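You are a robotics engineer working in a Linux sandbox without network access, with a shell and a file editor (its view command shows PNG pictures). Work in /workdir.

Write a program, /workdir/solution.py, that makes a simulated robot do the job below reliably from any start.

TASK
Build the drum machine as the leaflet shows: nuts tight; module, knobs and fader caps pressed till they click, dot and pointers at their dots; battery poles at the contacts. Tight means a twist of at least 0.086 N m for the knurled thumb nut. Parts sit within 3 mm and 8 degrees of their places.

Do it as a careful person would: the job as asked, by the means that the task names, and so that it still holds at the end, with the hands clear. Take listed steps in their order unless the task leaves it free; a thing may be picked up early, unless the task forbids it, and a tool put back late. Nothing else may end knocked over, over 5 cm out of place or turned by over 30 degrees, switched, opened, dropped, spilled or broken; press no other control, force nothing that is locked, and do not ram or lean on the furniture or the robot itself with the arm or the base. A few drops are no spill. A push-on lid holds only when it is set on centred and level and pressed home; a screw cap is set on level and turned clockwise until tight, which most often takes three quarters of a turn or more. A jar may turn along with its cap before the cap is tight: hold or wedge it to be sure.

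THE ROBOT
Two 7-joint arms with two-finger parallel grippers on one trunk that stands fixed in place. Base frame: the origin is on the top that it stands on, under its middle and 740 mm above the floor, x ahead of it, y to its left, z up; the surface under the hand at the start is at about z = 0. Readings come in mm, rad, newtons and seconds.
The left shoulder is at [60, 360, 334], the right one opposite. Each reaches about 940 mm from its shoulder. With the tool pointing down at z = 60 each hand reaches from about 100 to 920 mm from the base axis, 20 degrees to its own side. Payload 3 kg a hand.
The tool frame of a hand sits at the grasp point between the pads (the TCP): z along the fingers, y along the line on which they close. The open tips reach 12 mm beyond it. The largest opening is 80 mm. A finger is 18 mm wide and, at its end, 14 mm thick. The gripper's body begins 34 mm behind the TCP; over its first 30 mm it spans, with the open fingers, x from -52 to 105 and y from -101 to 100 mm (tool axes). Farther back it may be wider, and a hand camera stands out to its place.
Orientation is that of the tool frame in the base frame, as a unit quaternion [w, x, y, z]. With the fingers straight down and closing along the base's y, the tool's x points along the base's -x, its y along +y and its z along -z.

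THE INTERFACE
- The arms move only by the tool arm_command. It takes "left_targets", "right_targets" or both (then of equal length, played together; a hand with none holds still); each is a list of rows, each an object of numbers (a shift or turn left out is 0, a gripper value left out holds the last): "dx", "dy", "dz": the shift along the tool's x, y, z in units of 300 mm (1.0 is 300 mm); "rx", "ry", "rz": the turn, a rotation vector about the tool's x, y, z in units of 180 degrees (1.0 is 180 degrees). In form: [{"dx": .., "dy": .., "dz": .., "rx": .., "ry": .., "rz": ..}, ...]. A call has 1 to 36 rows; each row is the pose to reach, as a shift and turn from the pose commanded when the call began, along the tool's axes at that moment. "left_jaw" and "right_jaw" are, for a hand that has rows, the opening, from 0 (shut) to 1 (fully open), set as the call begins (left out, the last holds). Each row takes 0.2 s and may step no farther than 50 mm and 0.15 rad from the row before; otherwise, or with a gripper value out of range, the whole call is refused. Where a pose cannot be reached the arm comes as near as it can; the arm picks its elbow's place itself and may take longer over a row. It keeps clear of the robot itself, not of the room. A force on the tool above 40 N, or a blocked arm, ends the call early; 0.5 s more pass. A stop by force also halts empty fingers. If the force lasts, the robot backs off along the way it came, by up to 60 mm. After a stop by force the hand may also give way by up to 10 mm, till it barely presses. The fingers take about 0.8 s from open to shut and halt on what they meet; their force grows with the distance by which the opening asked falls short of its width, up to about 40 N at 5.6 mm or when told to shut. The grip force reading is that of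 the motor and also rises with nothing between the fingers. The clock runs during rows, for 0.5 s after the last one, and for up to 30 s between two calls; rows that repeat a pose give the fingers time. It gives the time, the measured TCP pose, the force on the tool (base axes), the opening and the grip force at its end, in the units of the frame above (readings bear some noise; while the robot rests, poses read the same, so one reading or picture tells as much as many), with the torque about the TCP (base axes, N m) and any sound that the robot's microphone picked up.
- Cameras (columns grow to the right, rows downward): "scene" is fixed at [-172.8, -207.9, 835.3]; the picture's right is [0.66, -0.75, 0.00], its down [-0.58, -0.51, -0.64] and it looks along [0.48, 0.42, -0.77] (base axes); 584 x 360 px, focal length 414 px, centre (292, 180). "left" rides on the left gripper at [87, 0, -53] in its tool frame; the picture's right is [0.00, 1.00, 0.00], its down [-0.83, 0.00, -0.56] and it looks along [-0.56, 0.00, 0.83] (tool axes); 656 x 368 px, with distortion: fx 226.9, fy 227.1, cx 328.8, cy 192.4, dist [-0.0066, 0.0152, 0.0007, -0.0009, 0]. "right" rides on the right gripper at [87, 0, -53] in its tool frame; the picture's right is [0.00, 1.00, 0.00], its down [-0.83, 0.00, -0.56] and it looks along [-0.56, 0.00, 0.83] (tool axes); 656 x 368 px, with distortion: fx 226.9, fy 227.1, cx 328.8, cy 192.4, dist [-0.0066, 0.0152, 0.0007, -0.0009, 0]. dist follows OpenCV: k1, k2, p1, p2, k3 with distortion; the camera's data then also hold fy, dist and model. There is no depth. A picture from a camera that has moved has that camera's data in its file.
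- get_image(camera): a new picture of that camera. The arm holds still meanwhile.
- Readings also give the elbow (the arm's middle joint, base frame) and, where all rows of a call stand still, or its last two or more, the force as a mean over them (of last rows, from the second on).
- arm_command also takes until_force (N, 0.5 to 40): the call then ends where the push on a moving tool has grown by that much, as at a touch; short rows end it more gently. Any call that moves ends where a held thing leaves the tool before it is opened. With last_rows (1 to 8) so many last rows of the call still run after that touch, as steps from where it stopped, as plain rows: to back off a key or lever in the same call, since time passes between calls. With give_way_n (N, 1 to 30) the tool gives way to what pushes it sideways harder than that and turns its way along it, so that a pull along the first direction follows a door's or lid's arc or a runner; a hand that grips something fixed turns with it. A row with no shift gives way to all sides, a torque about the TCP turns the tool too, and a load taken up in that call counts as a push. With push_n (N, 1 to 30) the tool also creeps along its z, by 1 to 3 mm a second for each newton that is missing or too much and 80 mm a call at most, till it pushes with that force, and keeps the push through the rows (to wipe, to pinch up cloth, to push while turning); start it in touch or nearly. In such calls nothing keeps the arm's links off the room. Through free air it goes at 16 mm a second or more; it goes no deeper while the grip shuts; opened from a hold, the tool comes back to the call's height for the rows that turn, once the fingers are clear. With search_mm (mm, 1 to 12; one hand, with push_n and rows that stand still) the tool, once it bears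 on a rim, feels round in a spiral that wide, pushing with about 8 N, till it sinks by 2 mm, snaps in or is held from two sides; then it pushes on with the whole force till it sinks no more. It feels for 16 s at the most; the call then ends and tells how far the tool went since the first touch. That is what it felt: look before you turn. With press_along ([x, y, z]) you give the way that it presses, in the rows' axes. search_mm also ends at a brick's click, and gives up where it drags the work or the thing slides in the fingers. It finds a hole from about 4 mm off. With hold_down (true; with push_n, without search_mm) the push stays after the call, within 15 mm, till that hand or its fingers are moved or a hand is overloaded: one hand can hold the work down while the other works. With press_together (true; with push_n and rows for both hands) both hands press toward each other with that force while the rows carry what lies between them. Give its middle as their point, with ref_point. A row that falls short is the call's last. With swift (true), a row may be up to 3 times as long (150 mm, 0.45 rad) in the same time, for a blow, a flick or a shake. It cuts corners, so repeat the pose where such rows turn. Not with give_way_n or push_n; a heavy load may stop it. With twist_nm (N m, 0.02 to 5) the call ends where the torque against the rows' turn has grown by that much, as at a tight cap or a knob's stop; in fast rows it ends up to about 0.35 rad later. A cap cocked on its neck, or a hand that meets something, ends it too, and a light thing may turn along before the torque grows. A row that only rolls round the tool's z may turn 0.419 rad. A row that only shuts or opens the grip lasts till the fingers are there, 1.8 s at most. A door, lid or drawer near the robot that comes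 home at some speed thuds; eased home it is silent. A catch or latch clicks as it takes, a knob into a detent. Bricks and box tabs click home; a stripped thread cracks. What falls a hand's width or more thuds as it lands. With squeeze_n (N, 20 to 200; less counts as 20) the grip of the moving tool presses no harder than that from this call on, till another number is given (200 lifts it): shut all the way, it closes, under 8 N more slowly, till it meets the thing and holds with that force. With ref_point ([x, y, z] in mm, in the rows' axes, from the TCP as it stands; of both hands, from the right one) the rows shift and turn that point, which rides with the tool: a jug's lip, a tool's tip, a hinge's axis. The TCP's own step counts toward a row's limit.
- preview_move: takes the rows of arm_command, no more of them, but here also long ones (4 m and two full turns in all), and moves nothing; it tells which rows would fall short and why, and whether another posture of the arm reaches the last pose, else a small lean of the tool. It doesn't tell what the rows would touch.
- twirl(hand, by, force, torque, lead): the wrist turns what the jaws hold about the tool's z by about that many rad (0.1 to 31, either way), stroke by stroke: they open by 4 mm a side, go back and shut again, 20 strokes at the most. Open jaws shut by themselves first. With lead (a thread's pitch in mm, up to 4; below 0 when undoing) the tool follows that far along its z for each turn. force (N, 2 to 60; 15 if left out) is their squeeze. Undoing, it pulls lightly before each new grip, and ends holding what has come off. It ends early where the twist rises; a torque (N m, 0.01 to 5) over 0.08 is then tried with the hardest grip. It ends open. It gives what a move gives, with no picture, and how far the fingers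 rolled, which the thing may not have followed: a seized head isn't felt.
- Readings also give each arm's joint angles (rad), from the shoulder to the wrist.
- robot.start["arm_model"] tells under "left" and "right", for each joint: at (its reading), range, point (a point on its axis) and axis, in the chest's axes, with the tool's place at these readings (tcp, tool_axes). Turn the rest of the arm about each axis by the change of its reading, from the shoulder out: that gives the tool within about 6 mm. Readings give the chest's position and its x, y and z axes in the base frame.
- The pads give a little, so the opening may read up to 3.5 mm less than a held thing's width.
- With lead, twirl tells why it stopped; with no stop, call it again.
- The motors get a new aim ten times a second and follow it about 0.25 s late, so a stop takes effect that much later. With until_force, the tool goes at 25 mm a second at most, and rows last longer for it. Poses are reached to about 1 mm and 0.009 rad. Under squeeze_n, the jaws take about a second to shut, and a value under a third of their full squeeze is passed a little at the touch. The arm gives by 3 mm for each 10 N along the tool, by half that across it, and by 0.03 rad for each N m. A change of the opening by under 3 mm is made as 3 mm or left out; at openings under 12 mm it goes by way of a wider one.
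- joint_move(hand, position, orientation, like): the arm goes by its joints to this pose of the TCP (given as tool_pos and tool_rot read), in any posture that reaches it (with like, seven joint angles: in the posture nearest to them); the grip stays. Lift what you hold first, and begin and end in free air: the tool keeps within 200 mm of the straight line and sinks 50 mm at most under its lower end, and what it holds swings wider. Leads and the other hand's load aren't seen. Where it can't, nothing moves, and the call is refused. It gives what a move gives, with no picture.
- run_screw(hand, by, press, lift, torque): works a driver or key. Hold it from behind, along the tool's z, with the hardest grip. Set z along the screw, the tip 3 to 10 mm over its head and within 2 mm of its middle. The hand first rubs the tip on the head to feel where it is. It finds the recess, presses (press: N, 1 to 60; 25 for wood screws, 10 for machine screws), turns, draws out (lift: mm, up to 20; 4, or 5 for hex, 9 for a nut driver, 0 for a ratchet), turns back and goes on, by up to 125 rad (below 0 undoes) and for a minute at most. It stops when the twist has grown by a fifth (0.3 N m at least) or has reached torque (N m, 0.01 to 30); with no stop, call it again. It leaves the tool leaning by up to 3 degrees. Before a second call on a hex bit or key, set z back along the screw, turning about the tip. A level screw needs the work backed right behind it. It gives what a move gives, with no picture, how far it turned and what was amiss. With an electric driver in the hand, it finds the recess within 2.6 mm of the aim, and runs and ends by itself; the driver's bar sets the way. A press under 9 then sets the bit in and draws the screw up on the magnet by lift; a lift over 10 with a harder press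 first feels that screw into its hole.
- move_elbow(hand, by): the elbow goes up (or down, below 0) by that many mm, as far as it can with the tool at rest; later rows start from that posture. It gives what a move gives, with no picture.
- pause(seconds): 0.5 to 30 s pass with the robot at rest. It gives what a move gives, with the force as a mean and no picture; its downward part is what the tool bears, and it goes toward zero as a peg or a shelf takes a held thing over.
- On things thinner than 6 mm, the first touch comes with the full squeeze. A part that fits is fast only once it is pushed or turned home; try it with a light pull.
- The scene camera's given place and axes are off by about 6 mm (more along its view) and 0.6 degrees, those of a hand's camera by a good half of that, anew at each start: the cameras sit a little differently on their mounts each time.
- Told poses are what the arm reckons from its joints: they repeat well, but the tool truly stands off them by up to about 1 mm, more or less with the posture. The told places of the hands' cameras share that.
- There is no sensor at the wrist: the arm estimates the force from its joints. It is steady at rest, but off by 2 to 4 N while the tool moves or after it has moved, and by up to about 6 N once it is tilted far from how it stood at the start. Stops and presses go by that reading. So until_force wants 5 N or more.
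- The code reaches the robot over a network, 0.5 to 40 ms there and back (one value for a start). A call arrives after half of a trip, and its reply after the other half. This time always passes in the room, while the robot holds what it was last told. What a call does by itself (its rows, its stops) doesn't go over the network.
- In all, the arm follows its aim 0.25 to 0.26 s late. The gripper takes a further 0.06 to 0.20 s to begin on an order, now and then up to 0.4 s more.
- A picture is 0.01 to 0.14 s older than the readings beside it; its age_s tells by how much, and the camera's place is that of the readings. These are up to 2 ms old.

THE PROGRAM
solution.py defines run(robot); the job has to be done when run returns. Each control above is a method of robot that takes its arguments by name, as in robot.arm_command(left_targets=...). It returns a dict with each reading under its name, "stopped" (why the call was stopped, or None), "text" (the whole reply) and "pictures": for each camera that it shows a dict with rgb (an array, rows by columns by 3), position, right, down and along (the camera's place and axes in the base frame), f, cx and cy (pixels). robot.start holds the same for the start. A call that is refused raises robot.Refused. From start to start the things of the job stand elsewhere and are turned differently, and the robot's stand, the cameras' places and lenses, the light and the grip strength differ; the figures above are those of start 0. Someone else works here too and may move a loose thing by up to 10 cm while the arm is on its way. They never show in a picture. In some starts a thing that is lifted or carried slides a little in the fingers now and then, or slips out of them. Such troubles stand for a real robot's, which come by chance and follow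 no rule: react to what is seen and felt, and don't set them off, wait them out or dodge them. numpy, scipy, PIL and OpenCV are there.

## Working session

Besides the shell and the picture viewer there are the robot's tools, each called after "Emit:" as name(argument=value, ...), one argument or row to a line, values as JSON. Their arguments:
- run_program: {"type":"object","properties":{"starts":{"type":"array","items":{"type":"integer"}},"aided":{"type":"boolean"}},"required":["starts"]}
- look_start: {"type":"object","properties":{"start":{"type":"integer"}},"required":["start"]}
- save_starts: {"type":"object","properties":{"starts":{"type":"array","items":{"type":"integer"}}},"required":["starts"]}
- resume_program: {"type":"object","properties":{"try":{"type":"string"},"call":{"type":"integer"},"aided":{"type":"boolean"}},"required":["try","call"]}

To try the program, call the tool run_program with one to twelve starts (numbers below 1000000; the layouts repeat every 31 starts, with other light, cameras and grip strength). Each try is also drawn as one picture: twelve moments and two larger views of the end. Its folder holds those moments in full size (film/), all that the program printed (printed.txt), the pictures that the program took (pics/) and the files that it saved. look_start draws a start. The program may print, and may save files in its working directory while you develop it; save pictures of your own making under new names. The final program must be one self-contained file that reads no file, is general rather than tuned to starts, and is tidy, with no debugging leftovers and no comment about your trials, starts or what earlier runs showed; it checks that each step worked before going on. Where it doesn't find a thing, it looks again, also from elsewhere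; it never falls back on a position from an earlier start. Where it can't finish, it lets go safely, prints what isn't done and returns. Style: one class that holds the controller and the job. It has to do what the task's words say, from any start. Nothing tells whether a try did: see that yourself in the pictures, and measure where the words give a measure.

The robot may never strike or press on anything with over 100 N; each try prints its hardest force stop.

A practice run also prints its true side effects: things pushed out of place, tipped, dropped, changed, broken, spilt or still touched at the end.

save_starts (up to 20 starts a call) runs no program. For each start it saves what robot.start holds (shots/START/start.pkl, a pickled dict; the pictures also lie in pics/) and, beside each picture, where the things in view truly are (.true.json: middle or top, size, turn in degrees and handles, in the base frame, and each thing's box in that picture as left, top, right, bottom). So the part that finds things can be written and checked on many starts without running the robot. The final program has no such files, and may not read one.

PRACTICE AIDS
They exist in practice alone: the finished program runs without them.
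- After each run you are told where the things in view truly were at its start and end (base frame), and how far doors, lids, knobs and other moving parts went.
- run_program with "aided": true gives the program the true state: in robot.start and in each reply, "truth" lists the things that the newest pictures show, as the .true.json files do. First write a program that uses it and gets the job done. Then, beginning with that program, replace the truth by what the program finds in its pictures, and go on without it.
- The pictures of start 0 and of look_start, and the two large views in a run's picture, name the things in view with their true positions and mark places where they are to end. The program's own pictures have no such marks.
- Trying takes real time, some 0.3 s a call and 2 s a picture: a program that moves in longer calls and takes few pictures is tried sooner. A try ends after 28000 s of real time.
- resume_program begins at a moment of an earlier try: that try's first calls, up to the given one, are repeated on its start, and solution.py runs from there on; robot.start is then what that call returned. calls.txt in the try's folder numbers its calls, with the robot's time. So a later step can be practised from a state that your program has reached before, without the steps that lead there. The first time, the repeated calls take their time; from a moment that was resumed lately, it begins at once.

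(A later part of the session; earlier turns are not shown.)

```bash
cd /workdir; cat src/65_handle.py
```

```text
    # ------------------------------------------------------------------ handling

    def _close_by(self, hand, pose):
        """Whether a hand is about straight over a pose."""
        change = self._between(self.aim[hand], self._raised(pose, self.aim[hand][2, 3] - pose[2, 3]))
        return np.linalg.norm(change[:3]) < 20 and np.linalg.norm(change[3:]) < 12

    def _hover(self, pick):
        """Brings a hand over a part and measures it; tells whether it can be taken as planned."""
        part = pick.part
        view = self._view_from(pick)
        self._update(view)
        if not any(part is other for other in self.loose) or not self._measure(view, part):
            return False
        return self._close_by(pick.hand, part.pose @ pick.grip) and bool(self._picks(pick.hand, part, [pick.yaw], [pick.lean]))

    def _grasp(self, pick):
        """Shuts a hand on the part under it, and finds how that sits in the fingers."""
        hand, part = pick.hand, pick.part
        grip = part.pose @ pick.grip
        sight = part.pose[:3, 3] - self._apply(self.aim[hand], CAMERA)
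        self._line(hand, self._raised(grip, self.aim[hand][2, 3] - grip[2, 3] - 8), grip,
                   opening=pick.opening, until_force=12)
        part.measured = False
        self._expect_at(hand, grip)
        width = self._jaws(hand, 0, squeeze_n=200)
        if part.astray:
            gripped, pose = width > 7, part.pose
        else:
            askew = pick.yaw - 90 * round(pick.yaw / 90)
            pose = part.pose @ self._pose(yaw=askew * bool(SYMMETRY.get(part.kind)))
            gripped = abs(width + 0.7 - self._span(part.kind, np.linalg.inv(pose) @ grip)) < 2.5
        if not gripped:
            raise self.Trouble(f"the fingers did not shut on the {part.kind}")
        part.pose = pose if part.astray else self._centred(self._snap(hand), part.kind, pose, sight)
        self._forget(part)
        self.held[hand] = SimpleNamespace(thing=part, pose=np.linalg.inv(self._tool(hand)) @ part.pose, width=width)

    def _centred(self, view, kind, pose, sight):
        """The pose of a part that the fingers have shut on, given the line of sight on which it was seen before."""
        across = view.tool[:3, 1]
        middle = self._apply(pose, (*HANDLE, 0) if kind == "plate" else (0, 0, 0))
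        pose = self._shifted(pose, *(across * (across @ (view.tool[:3, 3] - middle))))
        ways = [(sight / np.linalg.norm(sight), np.arange(-2.5, 3, 0.5)), (across, (-0.5, 0, 0.5))]
        fit = self._locate(view, kind, pose, ways, 64 * (kind == "knob"))
        return fit.pose if fit.share > SURE else pose

    def _pick_up(self, pick):
        self.barred.append(pick)
        self._grasp(pick)
        self.barred.pop()
        hand = pick.hand
        self._line(hand, self._raised(self.aim[hand], pick.pose[2, 3] - self.aim[hand][2, 3]), rest=0)

    def _check_hold(self, view):
        """Follows a part that has slid down or turned in the fingers."""
        held = self.held[view.camera]
        ways = [(np.eye(3)[2], np.arange(-9, 2.5, 0.5)), (view.tool[:3, 1], (-0.5, 0, 0.5))]
        fit = self._locate(view, held.thing.kind, view.tool @ held.pose, ways, 120 * (held.thing.kind == "knob"))
        if fit.share > SURE:
            held.pose = np.linalg.inv(view.tool) @ fit.pose

    def _let_go(self, hand, free):
        """Opens the fingers by so much and draws them straight up."""
        self.held[hand] = None
        self._jaws(hand, self.state[hand + "_width"] + free)
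        self._draw_up(hand)

    def _draw_up(self, hand):
        self.aim[hand] = self._tool(hand)
        height = CARRY_HEIGHT + 22 - self.aim[hand][2, 3]
        if height > 5:
            self._line(hand, self._raised(self.aim[hand], max(height, 30)), rest=2)
            self.aim[hand] = self._tool(hand)

    def _set_down(self, hand, spots):
        """Sets what a hand holds on the table, in the handiest of some poses."""
        held = self.held[hand]
        poses = [spot @ np.linalg.inv(held.pose) for spot in spots]
        goals = [(self._dip(hand, pose, 0.0, held.width + 10, (), self._joints(hand)), pose) for pose in poses]
        for goal, pose in sorted((pair for pair in goals if pair[0]), key=lambda pair: pair[0].cost):
            self._update(self._view_from(goal))
            if self._dip(hand, pose, 0.0, held.width + 10, ()):
                self._line(hand, self._raised(pose, 10), until_force=12, rest=0)
                self._expect_at(hand, self._raised(pose, 10))
                self._line(hand, self._raised(pose, -1), step=2.5, until_force=8)
                held.thing.pose = self._tool(hand) @ held.pose
                held.thing.pose, held.thing.astray = self._standing(held.thing), False
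                self.loose.append(held.thing)
                return self._let_go(hand, 8.0)
        raise self.Trouble(f"there is no room to set the {held.thing.kind} down")

    def _put_aside(self, hand, lean=0.0):
        """Sets what a hand holds down at a free place: upright, or if it has fallen, with the tool at some lean."""
        held = self.held[hand]
        spots = []
        for yaw in range(0, 360, 45):
            pose = self._down(0, 0, 0, yaw, lean) if held.thing.astray else self._pose(yaw=yaw) @ np.linalg.inv(held.pose)
            lying = pose @ held.pose
            lowest = min(self._apply(lying, self._corners(*SOLIDS[held.thing.kind]))[:, 2].min(),
                         self._apply(pose, self._finger_points(0, 0))[:, 2].min() - 2.5) if held.thing.astray else 0.0
            spots += [self._shifted(lying, *(spot[:2, 3] - lying[:2, 3]), -lowest)
                      for spot in self._spots(held.thing, self._yaw(lying), [hand])]
        self._set_down(hand, spots)

    def _in_case(self, hand):
        """The pose of what a hand holds, in the case's frame."""
        return np.linalg.inv(self.case.pose) @ self._tool(hand) @ self.held[hand].pose

    def _insert(self, hand, step, grip):
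        """Lowers the part in a hand onto its seat, feeling for the way in if it bears on a rim."""
        def sunk():
            return self.clicked and way.push or self._in_case(hand)[2, 3] < way.rest + 1.8

        way = HANDLING[step.kind]
        pose = self._seat(step) @ grip
        over = self._shifted(pose, z=way.entry + 4 - step.seat[2])
        self._line(hand, self._shifted(pose, z=self.aim[hand][2, 3] - pose[2, 3] - 2), over, until_force=12)
        self._expect_at(hand, over)
        if step.kind != "pad":
            self._align(hand, over)
        self.clicked, self.run = False, 0.0
        self._line(hand, self._shifted(self.aim[hand], z=way.rest - 0.7 - way.entry - 4), step=2.5, until_force=9)
        if not sunk() and step.kind not in ("pad", "plate"):
            self._play(hand, [self.aim[hand]] * 3, push_n=8, search_mm=3)
        if not sunk():
            raise self.Trouble(f"the {step.kind} does not go into its seat")

    def _point(self, hand):
        """Turns the knob in a hand on its shaft till it points at its dot."""
        for _ in range(3):
            self._check_hold(self._snap(hand))
            askew = self._yaw(self._in_case(hand))
            if abs(askew) < 3:
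                return
            knob = self.aim[hand] @ self.held[hand].pose
            self._line(hand, knob @ self._pose(yaw=-askew) @ np.linalg.inv(self.held[hand].pose), rest=2)
        raise self.Trouble("the knob does not turn to its dot")

    def _press(self, hand, step):
        """Presses the part in a hand till it clicks."""
        for more in (0, 3, 6):
            if not self.clicked:
                self._play(hand, [self.aim[hand]] * 10, push_n=HANDLING[step.kind].push + more)
        if not self.clicked:
            self._misgive(f"the {step.kind} does not click")

    def _roll(self, hand, place, yaw, turn, opening=None, wait=0, **options):
        """Rolls a hand at a place by a turn that ends at a yaw, after some rows' wait for the jaws."""
        count = int(abs(turn) / 23.5) + 1
        rows = [self._down(*place, yaw + turn * (row / count - 1)) for row in range(1, count + 1)]
        self._play(hand, [self.aim[hand]] * wait + rows, opening, **options)
        self._expect_at(hand, rows[-1])

    def _screw(self, hand, step):
        """Runs the nut in a hand down its stud in strokes of the wrist, and tightens it."""
        back, on = self._stroke(hand, self._joints(hand))
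        if back + on < 45:
            raise self.Trouble("the wrist has no room to turn the nut")
        end = self._yaw(self.aim[hand]) - on
        nut = self._tool(hand) @ self.held[hand].pose
        axis = (*nut[:2, 3], self._seat(step)[2, 3] + HANDLING["nut"].tips + TIP + 2)
        opening = SOLIDS["nut"][0][0] + HANDLING["nut"].free
        self.held[hand] = None
        self._jaws(hand, opening)
        self._line(hand, self._down(*axis, end + on), rest=0)
        turn = on
        while self.run < FREE_RUN:
            self._roll(hand, axis, end, -turn, 0, 2, squeeze_n=20)
            if self.state[hand + "_width"] < 10:
                raise self.Trouble("the nut is not on its stud")
            self.run += turn
            turn = np.clip(FREE_RUN - self.run, 30, back + on) if self.run < FREE_RUN else min(back + on, 150)
            self._roll(hand, axis, end + turn, turn, opening, 1)
        for _ in range(int(1500 / turn)):
            self._call("twirl", hand=hand, by=np.radians(turn), torque=NUT_TORQUE, lead=PITCH)
            self.aim[hand] = self._tool(hand)
            if "torque asked" in self.state["text"]:
                return
            self._line(hand, self._down(*axis, end + turn), opening=opening, rest=0)
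        raise self.Trouble("the nut does not get tight")
```

```bash
cd /workdir; cat src/68_stray.py src/70_job.py src/99_run.py
```

```text
    # ------------------------------------------------------------------ parts that have fallen

    def _middle(self, part):
        _, _, foot, top, x, y, _ = SOLIDS[part.kind][0]
        return self._apply(part.pose, (x, y, (foot + top) / 2))

    def _standing(self, part):
        """The pose that a part would have if it stood upright on the table where it is."""
        pose = self._pose(*self._middle(part)[:2], 0.0, np.degrees(np.arctan2(*part.pose[1::-1, 0])))
        return pose @ self._pose(-SOLIDS[part.kind][0][4])

    def _fitted(self):
        """The parts on the case that the plate does not cover."""
        covered = ("module", "battery") * any(step.kind == "plate" for step in self.done)
        return [self._thing(*self._sort(step), self._seat(step)) for step in self.done if step.kind not in covered]

    def _unexplained(self, view, colour, part=None):
        """The patches of a colour that no known thing, other than a given part, accounts for."""
        known = [hull for other in self.loose + self._fitted() if other.colour == colour and other is not part
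                 for hull in self._hulls(other.kind, other.pose)]
        return self._blobs(self._tint(view), colour, ~self._paint(view, known, grow=2))

    def _suspects(self, view, sort):
        """Where a view may show a part of some sort, on the table or on the case; the likeliest first."""
        case = self._paint(view, self._hulls("case", self.case.pose, BULK))
        matches = [self._match(view, blob, sort[0], 30.0 * self._lookup(case, blob.middle, False))
                   for blob in self._unexplained(view, sort[1])]
        parts = [self._thing(*sort, pose, cover) for cover, pose in matches if cover > 0.3]
        return sorted((part for part in parts if self._mapped(part) < 60), key=lambda part: -part.score)[:3]

    def _find_plate(self, view):
        """The loose plate, however it lies, from its pale patch in a picture; or None."""
        fits = []
        for blob, level in product(self._blobs(self._tint(view), "cream"), (3.0, 30.0, 50.0)):
            outline = np.float32([self._backproject(view, pixel, level)[:2] for pixel in blob.hull])
            middle, sides, yaw = cv2.minAreaRect(outline)
            if 150 < min(sides) and max(sides) < 260:
                fits += [self._fit(self._part_shots(view, "plate"), self._pose(*middle, level - 3, yaw + turn), np.eye(6),
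                                   (9, 6, 4, 3, 2, 2), stiffness=0.1) for turn in range(0, 360, 90)]
        best = max(fits, key=lambda fit: fit.matched, default=None)
        return self._thing("plate", "cream", best.pose, best.share) if best and best.share > 0.6 else None

    def _examine(self, part):
        """Fits a part that may lie anyhow to its outline from three sides; tells whether it is there."""
        middle = self._middle(part)
        ways = self._ring(2, 0)[:, :2].T
        outlines = []
        for view in self._circle(HANDS, self._pose(*middle[:2]), 3):
            blobs = [blob for blob in self._unexplained(view, part.colour, part)
                     if np.linalg.norm(self._backproject(view, blob.middle, middle[2]) - middle) < 30]
            if blobs:
                outlines.append((view, (max(blobs, key=lambda blob: blob.area).hull @ ways).max(0) + 1.0))
        if len(outlines) < 2:
            return False
        inside = self._apply(np.linalg.inv(part.pose), middle)
        corners = self._corners(*SOLIDS[part.kind]) - inside
        firm = 0.1 if self._aloft(part) else 1.0

        def misses(twist, start):
            """Marks and shadows only cut into an outline, and on the table a part lies on a face."""
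            points = self._apply(self._twisted(start, twist), corners)
            beyond = np.concatenate([(self._project(view, points) @ ways).max(0) - reach for view, reach in outlines])
            lift = points[:, 2].min() - np.clip(points[:, 2].min(), 0, SOLIDS[part.kind][0][2] if firm == 1 else 60)
            return np.r_[np.where(beyond > 0, np.log1p(np.abs(beyond)), beyond), np.tile([*firm * twist[3:5] / 4, lift], 3)]

        turns = np.array([[0, 0, 0], [180, 0, 0], [90, 0, 0], [0, 90, 0]])
        starts = [self._pose(*middle, yaw) @ self._twisted(np.eye(4), np.r_[0, 0, 0, turn])
                  for turn in turns for yaw in range(0, 360, 45)]
        fit, start = min(((least_squares(misses, np.zeros(6), loss="soft_l1", args=(start,), max_nfev=30), start)
                          for start in starts), key=lambda pair: pair[0].cost)
        if np.abs(fit.fun).mean() > 1.3:
            return False
        part.pose = self._twisted(start, fit.x) @ self._pose(*-inside)
        part.astray = self._aloft(part) or not any(self._measure(view, part) for view, _ in outlines)
        return True

    def _aloft(self, part):
        """Whether a part lies on the case, or on something else that is not the table."""
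        points = self._outline("plate", part.pose) if part.kind == "plate" else self._middle(part)[None]
        return bool(self._distance(self.case, points * [1, 1, 0] + [0, 0, 20]).min() < 0 or points[:, 2].min() > 27)

    def _under(self, part):
        """What a hand that takes a part has to come close to."""
        return [part, self.case] if self._aloft(part) else [part]

    @staticmethod
    def _finger_points(span, opening):
        """Points, in the tool's frame, that fill the room which the fingers take to shut from an opening to a span."""
        return np.array([(x, side * y, z) for z, half, thick in ((TIP, 9, FINGER), (-5, 9, 15), (-22, 11, 27))
                         for x in np.linspace(-half, half, 5) for side in (-1, 1)
                         for y in np.linspace(span / 2, opening / 2 + thick, 7)])

    def _pinches(self, part):
        """The ways across a fallen part that lie about level, as (direction, span, whether to tip it about that)."""
        length, width, foot, top = SOLIDS[part.kind][0][:4]
        pose = part.pose
        if width:
            flat = [(pose[:3, 0], BATTERY_LENGTH if part.kind == "battery" else length, True),
                    (pose[:3, 1], width, width == length or abs(pose[2, 0]) > 0.7)]
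        else:
            level = np.degrees(np.arctan2(-pose[2, 0], pose[2, 1]))
            flat = [((pose @ self._pose(yaw=level + turn))[:3, 0], length, True) for turn in range(0, 180, 45)]
        return [pinch for pinch in flat + [(pose[:3, 2], top - foot, abs(pose[2, 0]) > 0.7 and width)]
                if abs(pinch[0][2]) < 0.6]

    def _reach_in(self, part, yaw, lean, span):
        """The deepest tool pose on a fallen part that leaves the fingers room, with the opening and a cost."""
        things = [self._thing("works", None, self.case.pose), *self._fitted()]
        corners = self._apply(part.pose, self._corners(SOLIDS[part.kind][0]))
        middle = self._middle(part)
        least = 3.5 - (corners[:, 2].max() - middle[2]) if SOLIDS[part.kind][0][1] else 0.0
        for depth, room in product(np.arange(3.0, least - 0.1, -1.5), (GRIP_ROOM, 3.0)):
            pose = self._down(*middle, yaw, lean) @ self._pose(z=depth - TIP)
            points = self._apply(pose, self._finger_points(span, span + 2 * room))
            if min(points[:, 2].min(), *(self._distance(thing, points).min() for thing in things)) > 1.2:
                return pose, span + 2 * room, (3 - depth) / 2 + (GRIP_ROOM - room) / 4
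        return None

    def _stray_picks(self, part):
        """The ways to take a fallen part: so as to tip it on over, or else just to move it to a free place."""
        aloft = self._aloft(part)
        picks = []
        for (way, span, tips), side, (lean, end, cost) in product(self._pinches(part), (1, -1), TIPPINGS):
            yaw = np.degrees(np.arctan2(-side * way[0], side * way[1]))
            found = (lean == end or tips and not aloft) and self._reach_in(part, yaw, lean, span)
            if found:
                pose, opening, shallow = found
                sense = np.sign(end - lean)
                cost += shallow + 5 * abs(way[2]) - 6 * sense * pose[:3, 1] @ part.axis
                for hand in HANDS:
                    pick = self._dip(hand, pose, max(0.0, pose[2, 3] - 30), opening, self._under(part), self._joints(hand))
                    if pick:
                        vars(pick).update(part=part, grip=np.linalg.inv(part.pose) @ pose, opening=opening,
                                          end=end, sense=sense, cost=pick.cost + cost)
                        picks.append(pick)
        return picks

    def _right(self, part):
        """Takes a fallen part off the case, or tips it over on to its next side."""
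        if not self._examine(part):
            part.astray, part.doubts = False, part.doubts + 1
            if self._aloft(part):
                self._forget(part)
        if not part.astray:
            return
        pick = self._cheapest(self._stray_picks(part))
        if not pick:
            self.barred.clear()
            raise self.Trouble(f"neither hand can get hold of the fallen {part.kind}")
        self._view_from(pick)
        self._pick_up(pick)
        carried = np.linalg.inv(self.aim[pick.hand][:3, :3]) @ part.axis
        self._put_aside(pick.hand, pick.end)
        part.axis = self.aim[pick.hand][:3, :3] @ ([0, pick.sense, 0] if pick.sense else carried)

    # ------------------------------------------------------------------ the job

    def _fetch(self, step):
        """Takes up a part for a step, in a grip that can bring it to its seat; gives the hand."""
        sort = self._sort(step)
        for _ in range(16):
            if all(part.doubts for part in self._of_sort(sort, self.loose)):
                self._search(sort)
            parts = self._of_sort(sort, self.loose)
            if not parts:
                raise self.Trouble(f"no {step.colour} {step.kind} is to be seen")
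            parts = [part for part in parts if part.doubts == min(other.doubts for other in parts)]
            strays = [part for part in parts if part.astray]
            if strays:
                self._right(strays[0])
                continue
            seatings = {hand: self._seatings(hand, step) for hand in HANDS}
            plan = self._plan(parts, step, seatings)
            if any(seatings.values()) and (not plan or plan.cost > FLIP):
                plan = self._cheapest([plan, self._relay_plan(parts, step, seatings)])
            if not plan:
                self.barred.clear()
                for part in parts:
                    part.doubts += 1
                raise self.Trouble(f"neither hand can bring the {step.kind} to its seat")
            hand = plan.pick.hand
            if step.kind == "plate" and plan.spot is None and self.gauged != hand and not self._aloft(parts[0]):
                if self._gauge(plan.seating, step):
                    self._review(hand)
                    self.gauged = hand
            elif self._hover(plan.pick):
                self._pick_up(plan.pick)
                if plan.spot is None:
                    return hand
                self._set_down(hand, [plan.spot])
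        raise self.Trouble(f"the {step.kind} is not where it is seen")

    def _gauge(self, seating, step):
        """Measures the case with an empty hand from over a seat; gives the picture if the hand is still over it."""
        view = self._view_from(seating)
        return self._track_case(view) and self._close_by(seating.hand, self._seat(step) @ seating.grip) and view

    def _review(self, hand):
        """After a fall, makes sure that the parts which lie loose in the case are still in their seats."""
        steps = [step for step in self.done if self.shaken and not HANDLING[step.kind].push]
        for view in self._circle([hand], self.case.pose, 3) if steps else []:
            steps = [step for step in steps if not self._sits(view, step)]
        self.shaken = False
        self.done = [step for step in self.done if step not in steps]
        if steps:
            raise self.Trouble(f"the {steps[0].kind} has been knocked out of its seat")

    def _deliver(self, hand, step):
        """Brings the part in a hand over its seat; gives the tool's pose on the part as it is to sit.

        The plate hides the case from the camera, so for it the case has to be gauged beforehand.
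        """
        held = self.held[hand]
        for _ in range(4):
            ready = self.gauged == hand if step.kind == "plate" else not held.thing.astray
            seating = ready and self._cheapest(self._seatings(hand, step))
            if not seating:
                self._put_aside(hand)
                raise self.Trouble(f"the {step.kind} has to be taken anew")
            turn = seating.grip @ held.pose
            view = self._view_from(seating)
            self._check_hold(view)
            grip = turn @ np.linalg.inv(held.pose)
            if step.kind == "plate" or self._track_case(view, self._hulls(step.kind, view.tool @ held.pose)):
                if self._close_by(hand, self._seat(step) @ grip):
                    return grip
        raise self.Trouble(f"the {step.kind} does not come over its seat")

    def _regrip(self, step):
        """Takes hold again of a part that was left on its seat; gives the hand."""
        seating = self._cheapest(seating for hand in HANDS for seating in self._seatings(hand, step))
        view = seating and self._gauge(seating, step)
        if not view:
            self.barred.clear()
            raise self.Trouble(f"no hand comes over the {step.kind}")
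        pose = self._on_seat(view, step)
        if pose is None:
            self.placed = None
            raise self.Trouble(f"the {step.kind} has left its seat")
        vars(seating).update(part=self._thing(*self._sort(step), pose),
                             opening=self._span(step.kind, seating.grip) + HANDLING[step.kind].free)
        self._grasp(seating)
        return seating.hand

    def _misgive(self, reason):
        """Has a part's last work done again; if that changes nothing, says so and leaves it be."""
        self.misgivings += 1
        if self.misgivings <= 2:
            raise self.Trouble(reason)
        print(f"Not sure: {reason}.")

    def _sits(self, view, step):
        pose = self._on_seat(view, step)
        miss = np.full(6, np.inf) if pose is None else self._between(self._seat(step), pose)
        return np.linalg.norm(miss[:3]) < 4 and abs(miss[5]) < 8

    def _verify(self, hand, step):
        """Checks in a picture that a step's part sits as it should."""
        view = self._snap(hand)
        if not ((step.kind == "plate" or self._track_case(view)) and self._sits(view, step)):
            self._misgive(f"the {step.kind} does not sit right")

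    def _undone(self):
        return [step for step in STEPS if step not in self.done]

    def _attempt(self):
        """Does what is left of the next step."""
        step = self._undone()[0]
        way = HANDLING[step.kind]
        hand = next((hand for hand in HANDS if self.held[hand]), None)
        if self.placed:
            hand = self._regrip(step)
            if not way.push and step.kind != "nut":
                self.placed = None
                self._draw_up(hand)
        if not self.placed:
            hand = hand or self._fetch(step)
            self._insert(hand, step, self._deliver(hand, step))
            self.placed = step
        if step.kind == "knob" and not self.clicked:
            self._point(hand)
        if way.push:
            self._press(hand, step)
        if step.kind == "nut":
            self._screw(hand, step)
        self._let_go(hand, way.free)
        self._verify(hand, step)
        self.done.append(step)

    def _recover(self):
        """Gets the hands up and free after some trouble, and looks for what has slipped out of them."""
        self.gauged = None
        for hand in HANDS:
            if self._tool(hand)[2, 3] < CARRY_HEIGHT and (self.placed or not self.held[hand]):
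                self.aim[hand] = self._tool(hand)
                self._let_go(hand, 5.0)
            self._draw_up(hand)
        lost, self.lost = self.lost, None
        if lost and not self.placed:
            self._search(self._sort(lost.thing), [(lost.hand, *self._tool(lost.hand)[:2, 3], 300.0)])

    def _complete(self, action):
        """Tries something till it works, and recovers in between."""
        for attempt in range(ATTEMPTS):
            try:
                if attempt:
                    self._recover()
                return action()
            except self.Trouble:
                if attempt == ATTEMPTS - 1:
                    raise

    def _withdraw(self):
        """Sets down what is still held and takes the hands up and away."""
        for hand in HANDS:
            if self.held[hand] and self.placed:
                self._let_go(hand, 5.0)
            self._draw_up(hand)
            if self.held[hand]:
                self._put_aside(hand)
            if self.case:
                self._park(hand, self.case.pose[:3, 3])

    def build(self):
        """Does the whole job, or as much of it as it can."""
        try:
            self._complete(self._survey)
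            while self._undone():
                self._complete(self._attempt)
                self.barred, self.placed, self.misgivings = [], None, 0
        except self.Trouble as trouble:
            print(f"Stopped: {trouble}.")
            print("Not done:", ", ".join(f"{step.colour} {step.kind}" for step in self._undone()))
        try:
            self._withdraw()
        except self.Trouble as trouble:
            print(f"The hands could not be taken away: {trouble}.")

def run(robot):
    DrumMachineBuilder(robot).build()
```

```bash
cd /workdir; cat dev/xlib.py dev/full.py dev/which.py dev/e20.py; cat build.sh lg.sh dg.sh sm.sh; cat tmp/off.py tmp/ed.py
```

```text
PL = np.eye(6)[[0, 1, 5]]
XY = np.eye(6)[[0, 1]]


class X(Dev):
    def go(self, hand, pose):
        qs = self._solve(hand, pose)
        cost = self._strain(hand, qs) + 0.05 * np.abs(qs - self._joints(hand)).sum(1)
        return self._swing(hand, pose, qs[cost.argmin()])

    def true(self, name, k=0):
        t = [t for t in self.truth if name in t['name']][k]
        return self._pose(t['centre'][0], t['centre'][1], 0, t['yaw'])

    def logtruth(self, *names):
        for t in self.truth or []:
            if any(n in t['name'] for n in names):
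                self.log('    TRUTH', t['name'], t['centre'], t['yaw'], t['tilt'], t['foot_top_z'])

    def pic(self, hand, tag):
        self.tag = tag
        return self._snap(hand)

    def calib(self, hand, case, yaws):
        E = self._board_edges(); shots = []
        for yaw, z in yaws:
            self.go(hand, self._down(case[0, 3], case[1, 3], z, yaw))
            v = self.pic(hand, 'calib'); shots.append((v, v.rgb[..., 0].copy(), lambda p: E, self._finger_mask(v)))
        f = self._fit(shots, case, PL, [8, 6, 4, 3, 2, 2], np.zeros(6))
        self.mount[hand], self.case = f.mount, f.pose
        self.log('CAL', hand, self.show(f.pose), f.mount.tolist(), f.share)

    def fitpart(self, v, kind, pose, free=PL, reaches=(5, 3, 2)):
        g = self._fit([self._part_shot(v, kind)], pose, free, reaches)
        self.log('FIT', kind, self.show(g.pose), g.matched, round(g.share, 2))
        return g.pose

    def fitcase(self, v, hide=()):
        g = self._fit(self._case_shots(v, hide), self.case, PL, [4, 2, 2])
        self.log('FIT case', self.show(g.pose), g.matched, round(g.share, 2))
        return g.pose

    def known5(self):
        self.mount['left'] = np.array([2.3, 0.55, -3.6, -0.12, -0.08, 0.06]); self.mount['right'] = np.array([-2.06, 0.26, -2.13, 0.26, 0.27, -0.21]); self.case = self._pose(311.0, 30.2, 0, -90.15)

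    def grab(self, h, kind, p, width, tip, gyaw=0, free=PL, squeeze=None):
        p0 = p
        self.go(h, p @ self._down(0, 0, 120, gyaw))
        self._line(h, p @ self._down(0, 0, 55, gyaw), opening=min(80, width + 20))
        p = self.fitpart(self.pic(h, kind + ' hover'), kind, p, free)
        self._line(h, p @ self._down(0, 0, TIP + tip, gyaw))
        self.pic(h, kind + ' before grip')
        self._jaws(h, 0, **({'squeeze_n': squeeze} if squeeze else {}))
        v = self.pic(h, kind + ' gripped')
        held = np.linalg.inv(self._tool(h)) @ p; held[1, 3] = 0
        self._line(h, self._shifted(self.aim[h], z=80))
        if self.state[h + '_width'] < 2: raise self.Trouble('lost')
        self.pic(h, kind + ' lifted')
        return held

    def bring(self, h, kind, held, tgt, z):
        r = self.go(h, self._shifted(tgt @ np.linalg.inv(held), z=60))
        if r['stopped']: raise self.Trouble('lost')
        self._line(h, self._shifted(tgt @ np.linalg.inv(held), z=z + 10))
        self.pic(h, kind + ' over seat')
        self._line(h, self._shifted(tgt @ np.linalg.inv(held), z=z))
        self.log('  err', self._between(tgt, self._tool(h) @ held))

    def steps(self, h, held, tgt, n, dz=2, fmax=12):
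        for k in range(n):
            r = self._line(h, self._shifted(self.aim[h], z=-dz), rest=2)
            self.log('  err', self._between(tgt, self._tool(h) @ held))
            if r['stopped'] or r[h + '_force'][2] > fmax: break

    def fetch(self, h, kind, name, p, width, tip, tgt, z, gyaw=0, free=PL, sym=360, **k):
        for _ in range(3):
            try:
                held = self.grab(h, kind, p, width, tip, gyaw, free, **k)
                self.bring(h, kind, held, tgt, z)
                return held
            except self.Trouble:
                self._line(h, self._shifted(self.aim[h], z=60), opening=80)
                self.pic(h, 'lost')
                ts = [t for t in self.truth if name in t['name']]
                t = min(ts, key=lambda t: np.hypot(*(np.array(t['centre'][:2]) - self._tool(h)[:2, 3])))
                self.log('LOST', t)
                y0 = self._yaw(p)
                p = self._pose(*t['centre'][:2], 0, y0 if sym == 0 else y0 + (t['yaw'] - y0 + sym / 2) % sym - sym / 2)

    def preview(self, h, pose):
        tw = self._between(self.aim[h], pose).reshape(2, 3) @ self.aim[h][:3, :3] / [[300.], [180.]]
        t = time.time()
        r = self.robot.preview_move(**{h + '_targets': [dict(zip(("dx", "dy", "dz", "rx", "ry", "rz"), tw.ravel().tolist()))]})
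        self.log('PREVIEW', h, self.show(pose), r['text'][-230:].split('(row 1:')[-1], round(time.time() - t, 1))


class E(X):
    MAXTROUBLE = 9

    def _fit(self, shots, pose, freedoms, reaches, mount=None, **k):
        f = super()._fit(shots, pose, freedoms, reaches, mount, **k)
        if mount is not None: self.log('CAL', len(shots), self.show(f.pose), f.mount, f.matched, round(f.share, 2))
        elif not self.quiet: self.log('    fit', len(shots), len(freedoms), self.show(f.pose), 'd', self._between(pose, f.pose), f.matched, round(f.share, 2))
        return f
    quiet = False
    troubles = 0

    def _find_large(self, kind, views):
        self.quiet = True
        try: r = super()._find_large(kind, views)
        finally: self.quiet = False
        self.log('FOUND', kind, r and (self.show(r.pose), r.score))
        return r

    def _survey(self):
        self.tag = 'survey'
        super()._survey()
        self.logtruth('case')
        pickle.dump(dict(mount=self.mount, case=self.case, loose=self.loose, solid=self.solid, distances=self.distances.astype(np.float16), wall=self.wall, table_tint=self.table_tint), open('world.pkl', 'wb'))
        self.log('LOOSE', len(self.loose), [(p.kind, p.colour, round(float(p.score), 1)) for p in self.loose if p.score < 1.5 or p.colour == 'black'])

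    def _snap(self, camera):
        v = super()._snap(camera)
        k = self.pics[-1]; k.case = self.case and self.case.pose.copy(); k.done = len(self.done); k.placed = bool(self.placed)
        k.held = self.held.get(camera) and (self.held[camera].thing.kind, self.held[camera].pose.copy())
        k.loose = [(p.kind, p.colour, p.pose.copy()) for p in self.loose]
        return v

    def guard(self, name, f, *a):
        try:
            return f(*a)
        except self.Trouble as e:
            self.log('TROUBLE', name, e, '@', [l.name for l in traceback.extract_tb(e.__traceback__)][2:]); self.troubles += 1
            if self.troubles > self.MAXTROUBLE: raise RuntimeError('too many troubles')
            raise

    def _attempt(self):
        step = self._undone()[0]
        self.log(f'STEP {len(self.done)} {step.kind} {step.colour} t{self.state["clock"]:.0f} real {time.time() - self.t0:.0f} call {self.ncall}')
        self.guard('attempt', super()._attempt)

    def _recover(self):
        self.tag = 'recover'
        if self.lost:
            self.log('SLIP', self.lost.thing.kind, 'from', self.lost.thing.pose[:2, 3], 'at', self._tool(self.lost.hand)[:3, 3])
            kind = self.lost.thing.kind
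            self.guard('recover', super()._recover); self.logtruth(kind)
        else:
            self.guard('recover', super()._recover)

    def _update(self, view):
        before = [(p, p.pose.copy()) for p in self.loose]
        super()._update(view)
        for p, pose in before:
            if not any(p is o for o in self.loose): self.log('GONE', p.kind, p.colour, pose[:2, 3])
            elif np.abs(pose - p.pose).max() > 6: self.log('MOVED', p.kind, p.colour, pose[:2, 3], p.pose[:2, 3])
        for p in self.loose:
            if not any(p is o for o, _ in before): self.log('NEW', p.kind, p.colour, p.pose[:2, 3], round(p.score, 2))

    def _hover(self, pick):
        self.tag = 'hover ' + pick.part.kind
        self.log('  HOVER', pick.hand, self.show(pick.part.pose), 'grip', pick.yaw, pick.lean, 'cost', round(pick.cost, 1))
        return super()._hover(pick)

    def _regrip(self, step):
        self.tag = 'regrip ' + step.kind; self.log('REGRIP')
        return super()._regrip(step)

    def _search(self, sort, first=()):
        self.tag = 'search'; self.log('SEARCH', sort, first)
        return super()._search(sort, first)

    def _examine(self, part):
        self.tag = 'examine ' + part.kind
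        t = time.process_time(); r = super()._examine(part)
        self.log('EXAMINED', r, part.kind, self._middle(part), 'up', part.pose[2, :3], 'astray', part.astray, 'cpu', round(time.process_time() - t, 1))
        self.near(part)
        return r

    def near(self, part):
        for t in self.truth or []:
            if part.kind in t['name'] and np.hypot(*(self._middle(part)[:2] - t['centre'][:2])) < 40:
                self.log('    TRUTH', t['name'], t['centre'], t['yaw'], t['tilt'], t['foot_top_z'])

    def _pick_up(self, pick):
        if pick.part.astray: self.log('  STRAYPICK', pick.hand, self.show(pick.part.pose @ pick.grip), getattr(pick, 'end', None), getattr(pick, 'sense', None), round(pick.opening, 1), round(pick.cost, 1))
        return super()._pick_up(pick)

    def _point(self, hand):
        self.tag = 'point knob'
        super()._point(hand); self.log('  POINTED', self.show(self._in_case(hand)))

    def _check_hold(self, view):
        before = self.held[view.camera].pose
        super()._check_hold(view)
        self.log('  HOLD', self.held[view.camera].thing.kind, self._between(view.tool @ before, view.tool @ self.held[view.camera].pose))

    def _on_seat(self, view, step):
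        p = super()._on_seat(view, step)
        self.log('  ONSEAT', step.kind, None if p is None else self._between(self._seat(step), p))
        return p

    def _grasp(self, pick):
        self.tag = 'grasp ' + pick.part.kind
        super()._grasp(pick)
        self.log('  HELD', self.show(np.linalg.inv(self.held[pick.hand].pose)))

    def _deliver(self, hand, step):
        self.tag = 'seat ' + step.kind
        return super()._deliver(hand, step)

    def _set_down(self, hand, spots):
        self.tag = 'setdown'; self.log('RELAY', hand, self.held[hand].thing.kind)
        return super()._set_down(hand, spots)

    def _align(self, hand, pose):
        super()._align(hand, pose); self.log('  ALIGNED', self._between(self._tool(hand), pose))

    def _insert(self, hand, step, grip):
        try: super()._insert(hand, step, grip)
        finally:
            if self.held[hand]: self.log('  INSERTED', step.kind, 'foot-rest', round(self._in_case(hand)[2, 3] - HANDLING[step.kind].rest, 1), 'off', self._between(self._seat(step) @ grip, self._tool(hand)))

    def _verify(self, hand, step):
        self.tag = 'verify ' + step.kind
        try: super()._verify(hand, step)
        finally:
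            seat = self._seat(step)[:2, 3]
            for t in self.truth or []:
                if 'case' in t['name'] or np.hypot(*(seat - t['centre'][:2])) < 15 and step.kind in t['name']:
                    self.log('    TRUTH', t['name'], t['centre'], t['yaw'], t['tilt'], t['foot_top_z'])


JOB = E


def which(robot):
    """The layout of this start (practice only)."""
    import glob
    for f in glob.glob('/workdir/shots/*/start.pkl'):
        st = pickle.load(open(f, 'rb'))
        if np.allclose(st['left_tool_pos'] + st['right_tool_pos'], robot.start['left_tool_pos'] + robot.start['right_tool_pos'], atol=0.3):
            return int(f.split('/')[-2])


class E20(E):
    """Lets parts fall over the case on purpose, to practise getting them back."""
    MAXTROUBLE = 1000
    LIMIT = 1500

    def main(self):
        s = which(self.robot); self.rng = np.random.default_rng(s + SEED)
        keep, self.drops = PLANS[s]
        self.ids = {id(st): i for i, st in enumerate(STEPS)}
        STEPS[:] = [STEPS[i] for i in keep]
        self._complete(self._survey)
        while self._undone() and time.time() - self.t0 < self.LIMIT:
            step = self._undone()[0]; self.troubles = 0; self.MAXTROUBLE = 5 + self.drops.get(self.ids[id(step)], 0)
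            try:
                self._complete(self._attempt)
            except Exception:
                self.log('GIVEUP', step.kind, traceback.format_exc()[-400:]); STEPS.remove(step); self.MAXTROUBLE = 1000
                self.placed = None; self.lost = None
                for h in HANDS:
                    if self.held[h]: self._put_aside(h)
                    self._draw_up(h)
                if step.kind == 'plate': break
            self.barred, self.placed, self.misgivings = [], None, 0

    def _deliver(self, hand, step):
        i = self.ids[id(step)]
        if self.drops.get(i, 0) > 0 and not self.held[hand].thing.astray:
            self.drops[i] -= 1
            seating = self._cheapest(self._seatings(hand, step))
            for _ in range(20):
                x, y = self.rng.uniform(-1, 1, 2) * ([110, 85] if step.kind != 'plate' else [90, 70] if self.drops[i] else [8, 8])
                pose = self._shifted(self.case.pose @ self._pose(x, y, CARRY_HEIGHT, self.rng.uniform(-30, 30) * (step.kind != 'plate' or self.drops[i])) @ seating.grip)
                goal = self._reach(hand, [pose], *self._carried(hand), near=self._joints(hand), other_joints=self._rest_posture(self._other(hand), pose[:3, 3]))
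                if goal and goal.cost < 6: break
            self._take_over(hand, pose[:3, 3]); self._travel(goal)
            self.log('DROP', step.kind, round(x), round(y))
            held = self.held[hand]; self.held[hand] = None
            self._jaws(hand, held.width + 4)
            self._jaws(hand, 0)
            self.lost = SimpleNamespace(thing=held.thing, hand=hand); self.shaken = True
            raise self.Trouble('dropped on purpose')
        return super()._deliver(hand, step)


SEED = 0
EARLY = (range(8), {0: 3, 1: 3, 2: 1, 4: 1, 6: 1, 7: 2})
LATE = ([2, 3, 4, 5, 6, 7, 8, 9, 13, 14, 17], {8: 2, 9: 2, 13: 2, 14: 1, 17: 2})
PLANS = {14: EARLY, 2: EARLY, 3: LATE, 6: LATE}
JOB = E20
#!/bin/bash
# ./build.sh            -> final solution.py ; ./build.sh dev/x.py -> practice build with logging
cd /workdir
if [ -z "$1" ]; then cat src/[0-9]*.py > solution.py; else cat src/[0-9]*.py dev/base.py "$@" > solution.py; fi
cat src/[0-9]*.py > tmp/core.py
python3 -m py_compile solution.py && wc -l solution.py
#!/bin/bash
# ./lg.sh RUN START : a run's log without joints/torques
d=$(ls -d /workdir/runs/$1_start${2:-*} | tail -1); echo $d
sed -E "s/ q\[[^]]*\]//; s/ T\[[^]]*\]//; s/'(left|right)_targets': /n/; s/'(left|right)_jaw'/jaw/; s/arm_c //; s/ r[0-9]+\.[0-9]//; s/; the commanded pose is now the measured one//g; s/'until_force'/uf/; s/ t0\.[0-4]//; s/ +/ /g; s/stopped: [^|]*//; s/\[ /[/g; s/the force on the tool changed by as much as was asked[^|]*/TOUCH /; s/ \(the readings are from after the stop\)//" $d/log.txt
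#!/bin/bash
# ./dg.sh RUN START : digest of a run
./lg.sh $1 $2 | awk 'f||/^STEP/{f=1;print}' | grep -v '^ #\|^ fit\|RELAY\|ALIGNED\|HOLD\|HELD\|MOVED\|HOVER\|TRUTH drum m\|^SEARCH' | sed -E 's/@.*//; s/cpu [0-9.]+$//; s/ astray//; s/real [0-9]+ call/c/' | cut -c1-${W:-130}
#!/bin/bash
# ./sm.sh RUN START.. : what went unusually in a run
r=$1; shift
for s in "$@"; do echo "== $s"; ./lg.sh $r $s | awk '/^STEP/{st=$2" "$3; if(st==last) next; last=st; n++; tm=$5} /TROUBLE|SLIP|RELAY|GONE|NEW|MOVED|REFUSED|Error|FOUND.*None|VERIFY.*BAD|out of reach|thud|crack|SEARCH/{print "["st"] "$0} /real time/{print "last step", st, tm, $0}' | cut -c1-${W:-170}; done
import sys,pickle,numpy as np,cv2
sys.path.insert(0,'/workdir/tmp')
from types import SimpleNamespace as NS
from core import *
from mont import mont
np.set_printoptions(precision=2, suppress=True, linewidth=220)
def builder(start=5,cls=DrumMachineBuilder):
    st=pickle.load(open(f'/workdir/shots/{start}/start.pkl','rb'))
    return cls(NS(start=st))
def blur(v):
    w=NS(**vars(v)); w.raw=v.rgb; w.rgb=cv2.GaussianBlur(v.rgb.astype(np.float32),(0,0),.6); w.light=cv2.GaussianBlur((v.rgb.astype(np.float32)/255)**2.2,(0,0),.6); return w
def views(run):
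    import glob
    d=glob.glob(f'/workdir/runs/{int(run):03d}_*')[0]
    return [blur(v) for v in pickle.load(open(d+'/pics.pkl','rb'))]
def oldview(p):
    T=np.eye(4); T[:3,3],T[:3,:3]=p[p['cam']+'_pose']
    return blur(NS(camera=p['cam'],rgb=p['rgb'],centre=np.array(p['position'],float),axes=np.stack([p['right'],p['down'],p['along']],1),focal=np.array([p['f'],p.get('fy',p['f'])]),middle=np.array([p['cx'],p['cy']]),dist=np.array(p.get('dist',np.zeros(5))),tool=T,width=p[p['cam']+'_w'],tag=p['tag']))
def gam(im,g=0.65): return (255*(np.clip(im,0,255)/255.)**g).astype(np.uint8)
def crop(b,v,centre,half=40,s=5,pts=(),g=.65,mount=None):
    u=b._project(v,centre,mount); x0,y0=u-half
    M=np.array([[s,0,-x0*s],[0,s,-y0*s]],float)
    im=np.ascontiguousarray(gam(cv2.warpAffine(v.raw,M,(int(2*half*s),)*2,flags=cv2.INTER_CUBIC),g)[...,::-1])
    for P,col in pts:
        for q in (b._project(v,P,mount) if P.shape[1]==3 else P): cv2.circle(im,(int(round((q[0]-x0)*s)),int(round((q[1]-y0)*s))),1,col,-1)
    return im
def ortho(b,v,pose,box,s=4,z=0,g=.65):
    x0,x1,y0,y1=box
    X,Y=np.meshgrid(x0+(np.arange(int((x1-x0)*s))+.5)/s,y1-(np.arange(int((y1-y0)*s))+.5)/s)
    uv=b._project(v,b._apply(pose,np.stack([X,Y,np.full_like(X,z)],-1))).astype(np.float32)
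    return np.ascontiguousarray(gam(cv2.remap(v.raw,uv[...,0],uv[...,1],cv2.INTER_CUBIC),g)[...,::-1])
def sh(b,p): return f"{p[:3,3]} y{b._yaw(p):.2f} t{np.degrees(np.arccos(min(1,abs(p[2,2])))):.1f}"
def sviews(run,s):
    return [blur(v) for v in pickle.load(open(f'/workdir/runs/{int(run):03d}_start{s}/pics.pkl','rb'))]
import glob
def world(s):
    d=sorted(glob.glob(f'/workdir/runs/0[23][07-9]_start{s}/world.pkl'))[-1]
    b=builder(s); vars(b).update(pickle.load(open(d,'rb'))); b.distances=b.distances.astype(np.float32)
    V=[blur(v) for v in pickle.load(open(d.replace('world','pics'),'rb'))]
    b.state=dict(b.state)
    for h in HANDS: b.state[h+'_joint angles']=(b._rest_posture(h,b.case.pose[:3,3])*b.arms[h].signs).tolist()
    return b,V
import os
_world=world
def world(s,fresh=False):
    b,V=_world(s); f=f'/workdir/tmp/map{s}.pkl'
    if fresh or not os.path.exists(f):
        b.solid[:]=True; b._carve(V[:-4]); pickle.dump((np.packbits(b.solid),b.distances.astype(np.float16)),open(f,'wb'))
    so,d=pickle.load(open(f,'rb')); b.solid=np.unpackbits(so)[:b.solid.size].reshape(b.solid.shape)>0; b.distances=d.astype(np.float32)
    return b,V
def sub(f,a,b,n=1):
    f='/workdir/'+f; s=open(f).read(); assert a in s,(f,a); open(f,'w').write(s.replace(a,b,n))
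def func(f,name,new):
    """replaces a whole method"""
    import re
    f='/workdir/'+f; s=open(f).read()
    m=re.search(r'(    @\w+\n)?    def '+name+r'\(.*?(?=\n\n    (def |@|# ---)|\n*\Z)',s,re.S); assert m,(f,name)
    open(f,'w').write(s[:m.start()]+new.strip('\n')+s[m.end():])

def drop(f,name):
    import re
    f='/workdir/'+f; s=open(f).read()
    m=re.search(r'\n\n(    @\w+\n)?    def '+name+r'\(.*?(?=\n\n    (def |@|# ---)|\n*\Z)',s,re.S); assert m,(f,name)
    open(f,'w').write(s[:m.start()]+s[m.end():])
```

```bash
cd /workdir; ./dg.sh 036 3 | uniq | cut -c1-200 | tail -70
```

```text
STEP 0 pad blue t81 c 48
 INSERTED pad foot-rest -0.4 off [0.36 -0.27 4.13 0.07 0.03 -0.21]
 ONSEAT pad [-0.17 0. -0.52 0. 0. 0.1 ]
 TRUTH blue drum pad [299.0, 136.0, 37.0] 0.0 0 [28.0, 46.0]
STEP 1 pad yellow t105 c 64
 INSERTED pad foot-rest 1.2 off [-0.27 0.54 5.73 -0.11 0.27 0.08]
 ONSEAT pad [0.11 -0. 0.68 -0. 0. 0.43]
 TRUTH yellow drum pad [299.0, 93.0, 37.0] -1.0 0 [28.0, 46.0]
STEP 2 pad red t134 c 83
 INSERTED pad foot-rest 0.6 off [0.34 0.28 5.06 0.09 0.04 0.05]
 ONSEAT pad [-0.21 0. -0.11 0. -0. 0.13]
 TRUTH red drum pad [298.0, 50.0, 37.0] -91.0 0 [28.0, 46.0]
STEP 3 pad red t151 c 98
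 REFUSED joint_move {} joint_move was refused: it found no way there; nothing moved
 INSERTED pad foot-rest -0.8 off [0.19 -0.16 3.66 -0.04 0.25 -0.15]
 ONSEAT pad [-0.05 0. -0.23 0. 0. 0.28]
 TRUTH red drum pad [253.0, 136.0, 37.0] 0.0 0 [28.0, 46.0]
STEP 4 pad blue t186 c 117
 INSERTED pad foot-rest 0.9 off [0.53 -0.17 5.42 -0.04 0.13 0.22]
 ONSEAT pad [-0.32 0. 0.09 0. 0. -0.67]
 TRUTH blue drum pad [253.0, 93.0, 37.0] -91.0 0 [28.0, 46.0]
STEP 5 pad yellow t206 c 133
 INSERTED pad foot-rest -0.6 off [1.09 -0.65 3.91 0.05 0.12 -0.27]
 ONSEAT pad [-0.07 0. 0.48 0. -0. -0.38]
 TRUTH yellow drum pad [252.0, 50.0, 37.0] -91.0 0 [28.0, 46.0]
STEP 6 plate cream t228 c 150
DROP plate -75 -37
TROUBLE attempt dropped on purpose 
SLIP plate from [351.18 348.78] at [308.6 175.8 92.1]
FOUND plate None
 TRUTH face plate [280.0, 166.0, 57.0] -70.0 3 [42.0, 72.0]
STEP 6 plate cream t262 c 174
TROUBLE attempt neither hand can bring the plate to its seat 
STEP 6 plate cream t262 c 174
FOUND plate None
TROUBLE attempt neither hand can bring the plate to its seat 
STEP 6 plate cream t276 c 183
FOUND plate None
TROUBLE attempt neither hand can bring the plate to its seat 
STEP 6 plate cream t291 c 192
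FOUND plate None
TROUBLE attempt neither hand can bring the plate to its seat 
STEP 6 plate cream t305 c 201
FOUND plate None
TROUBLE attempt neither hand can bring the plate to its seat 
STEP 6 plate cream t320 c 210
FOUND plate None
TROUBLE attempt neither hand can bring the plate to its seat 
STEP 6 plate cream t336 c 219
FOUND plate None
TROUBLE attempt neither hand can bring the plate to its seat 
GIVEUP plate in _complete
 return action()
 File "solution.py", line 2193, in _attempt
 self.guard('attempt', super()._attempt)
 ~~~~~~~~~~^^^^^^^^^^^^^^^^^^^^^^^^^^^^^
 File "solution.py", line 2187, in guard
 if self.troubles > self.MAXTROUBLE: raise RuntimeError('too many troubles')
 ^^^^^^^^^^^^^^^^^^^^^^^^^^^^^^^^^^^^^^^
RuntimeError: too many troubles

real time 389 cpu 44 calls 228
```

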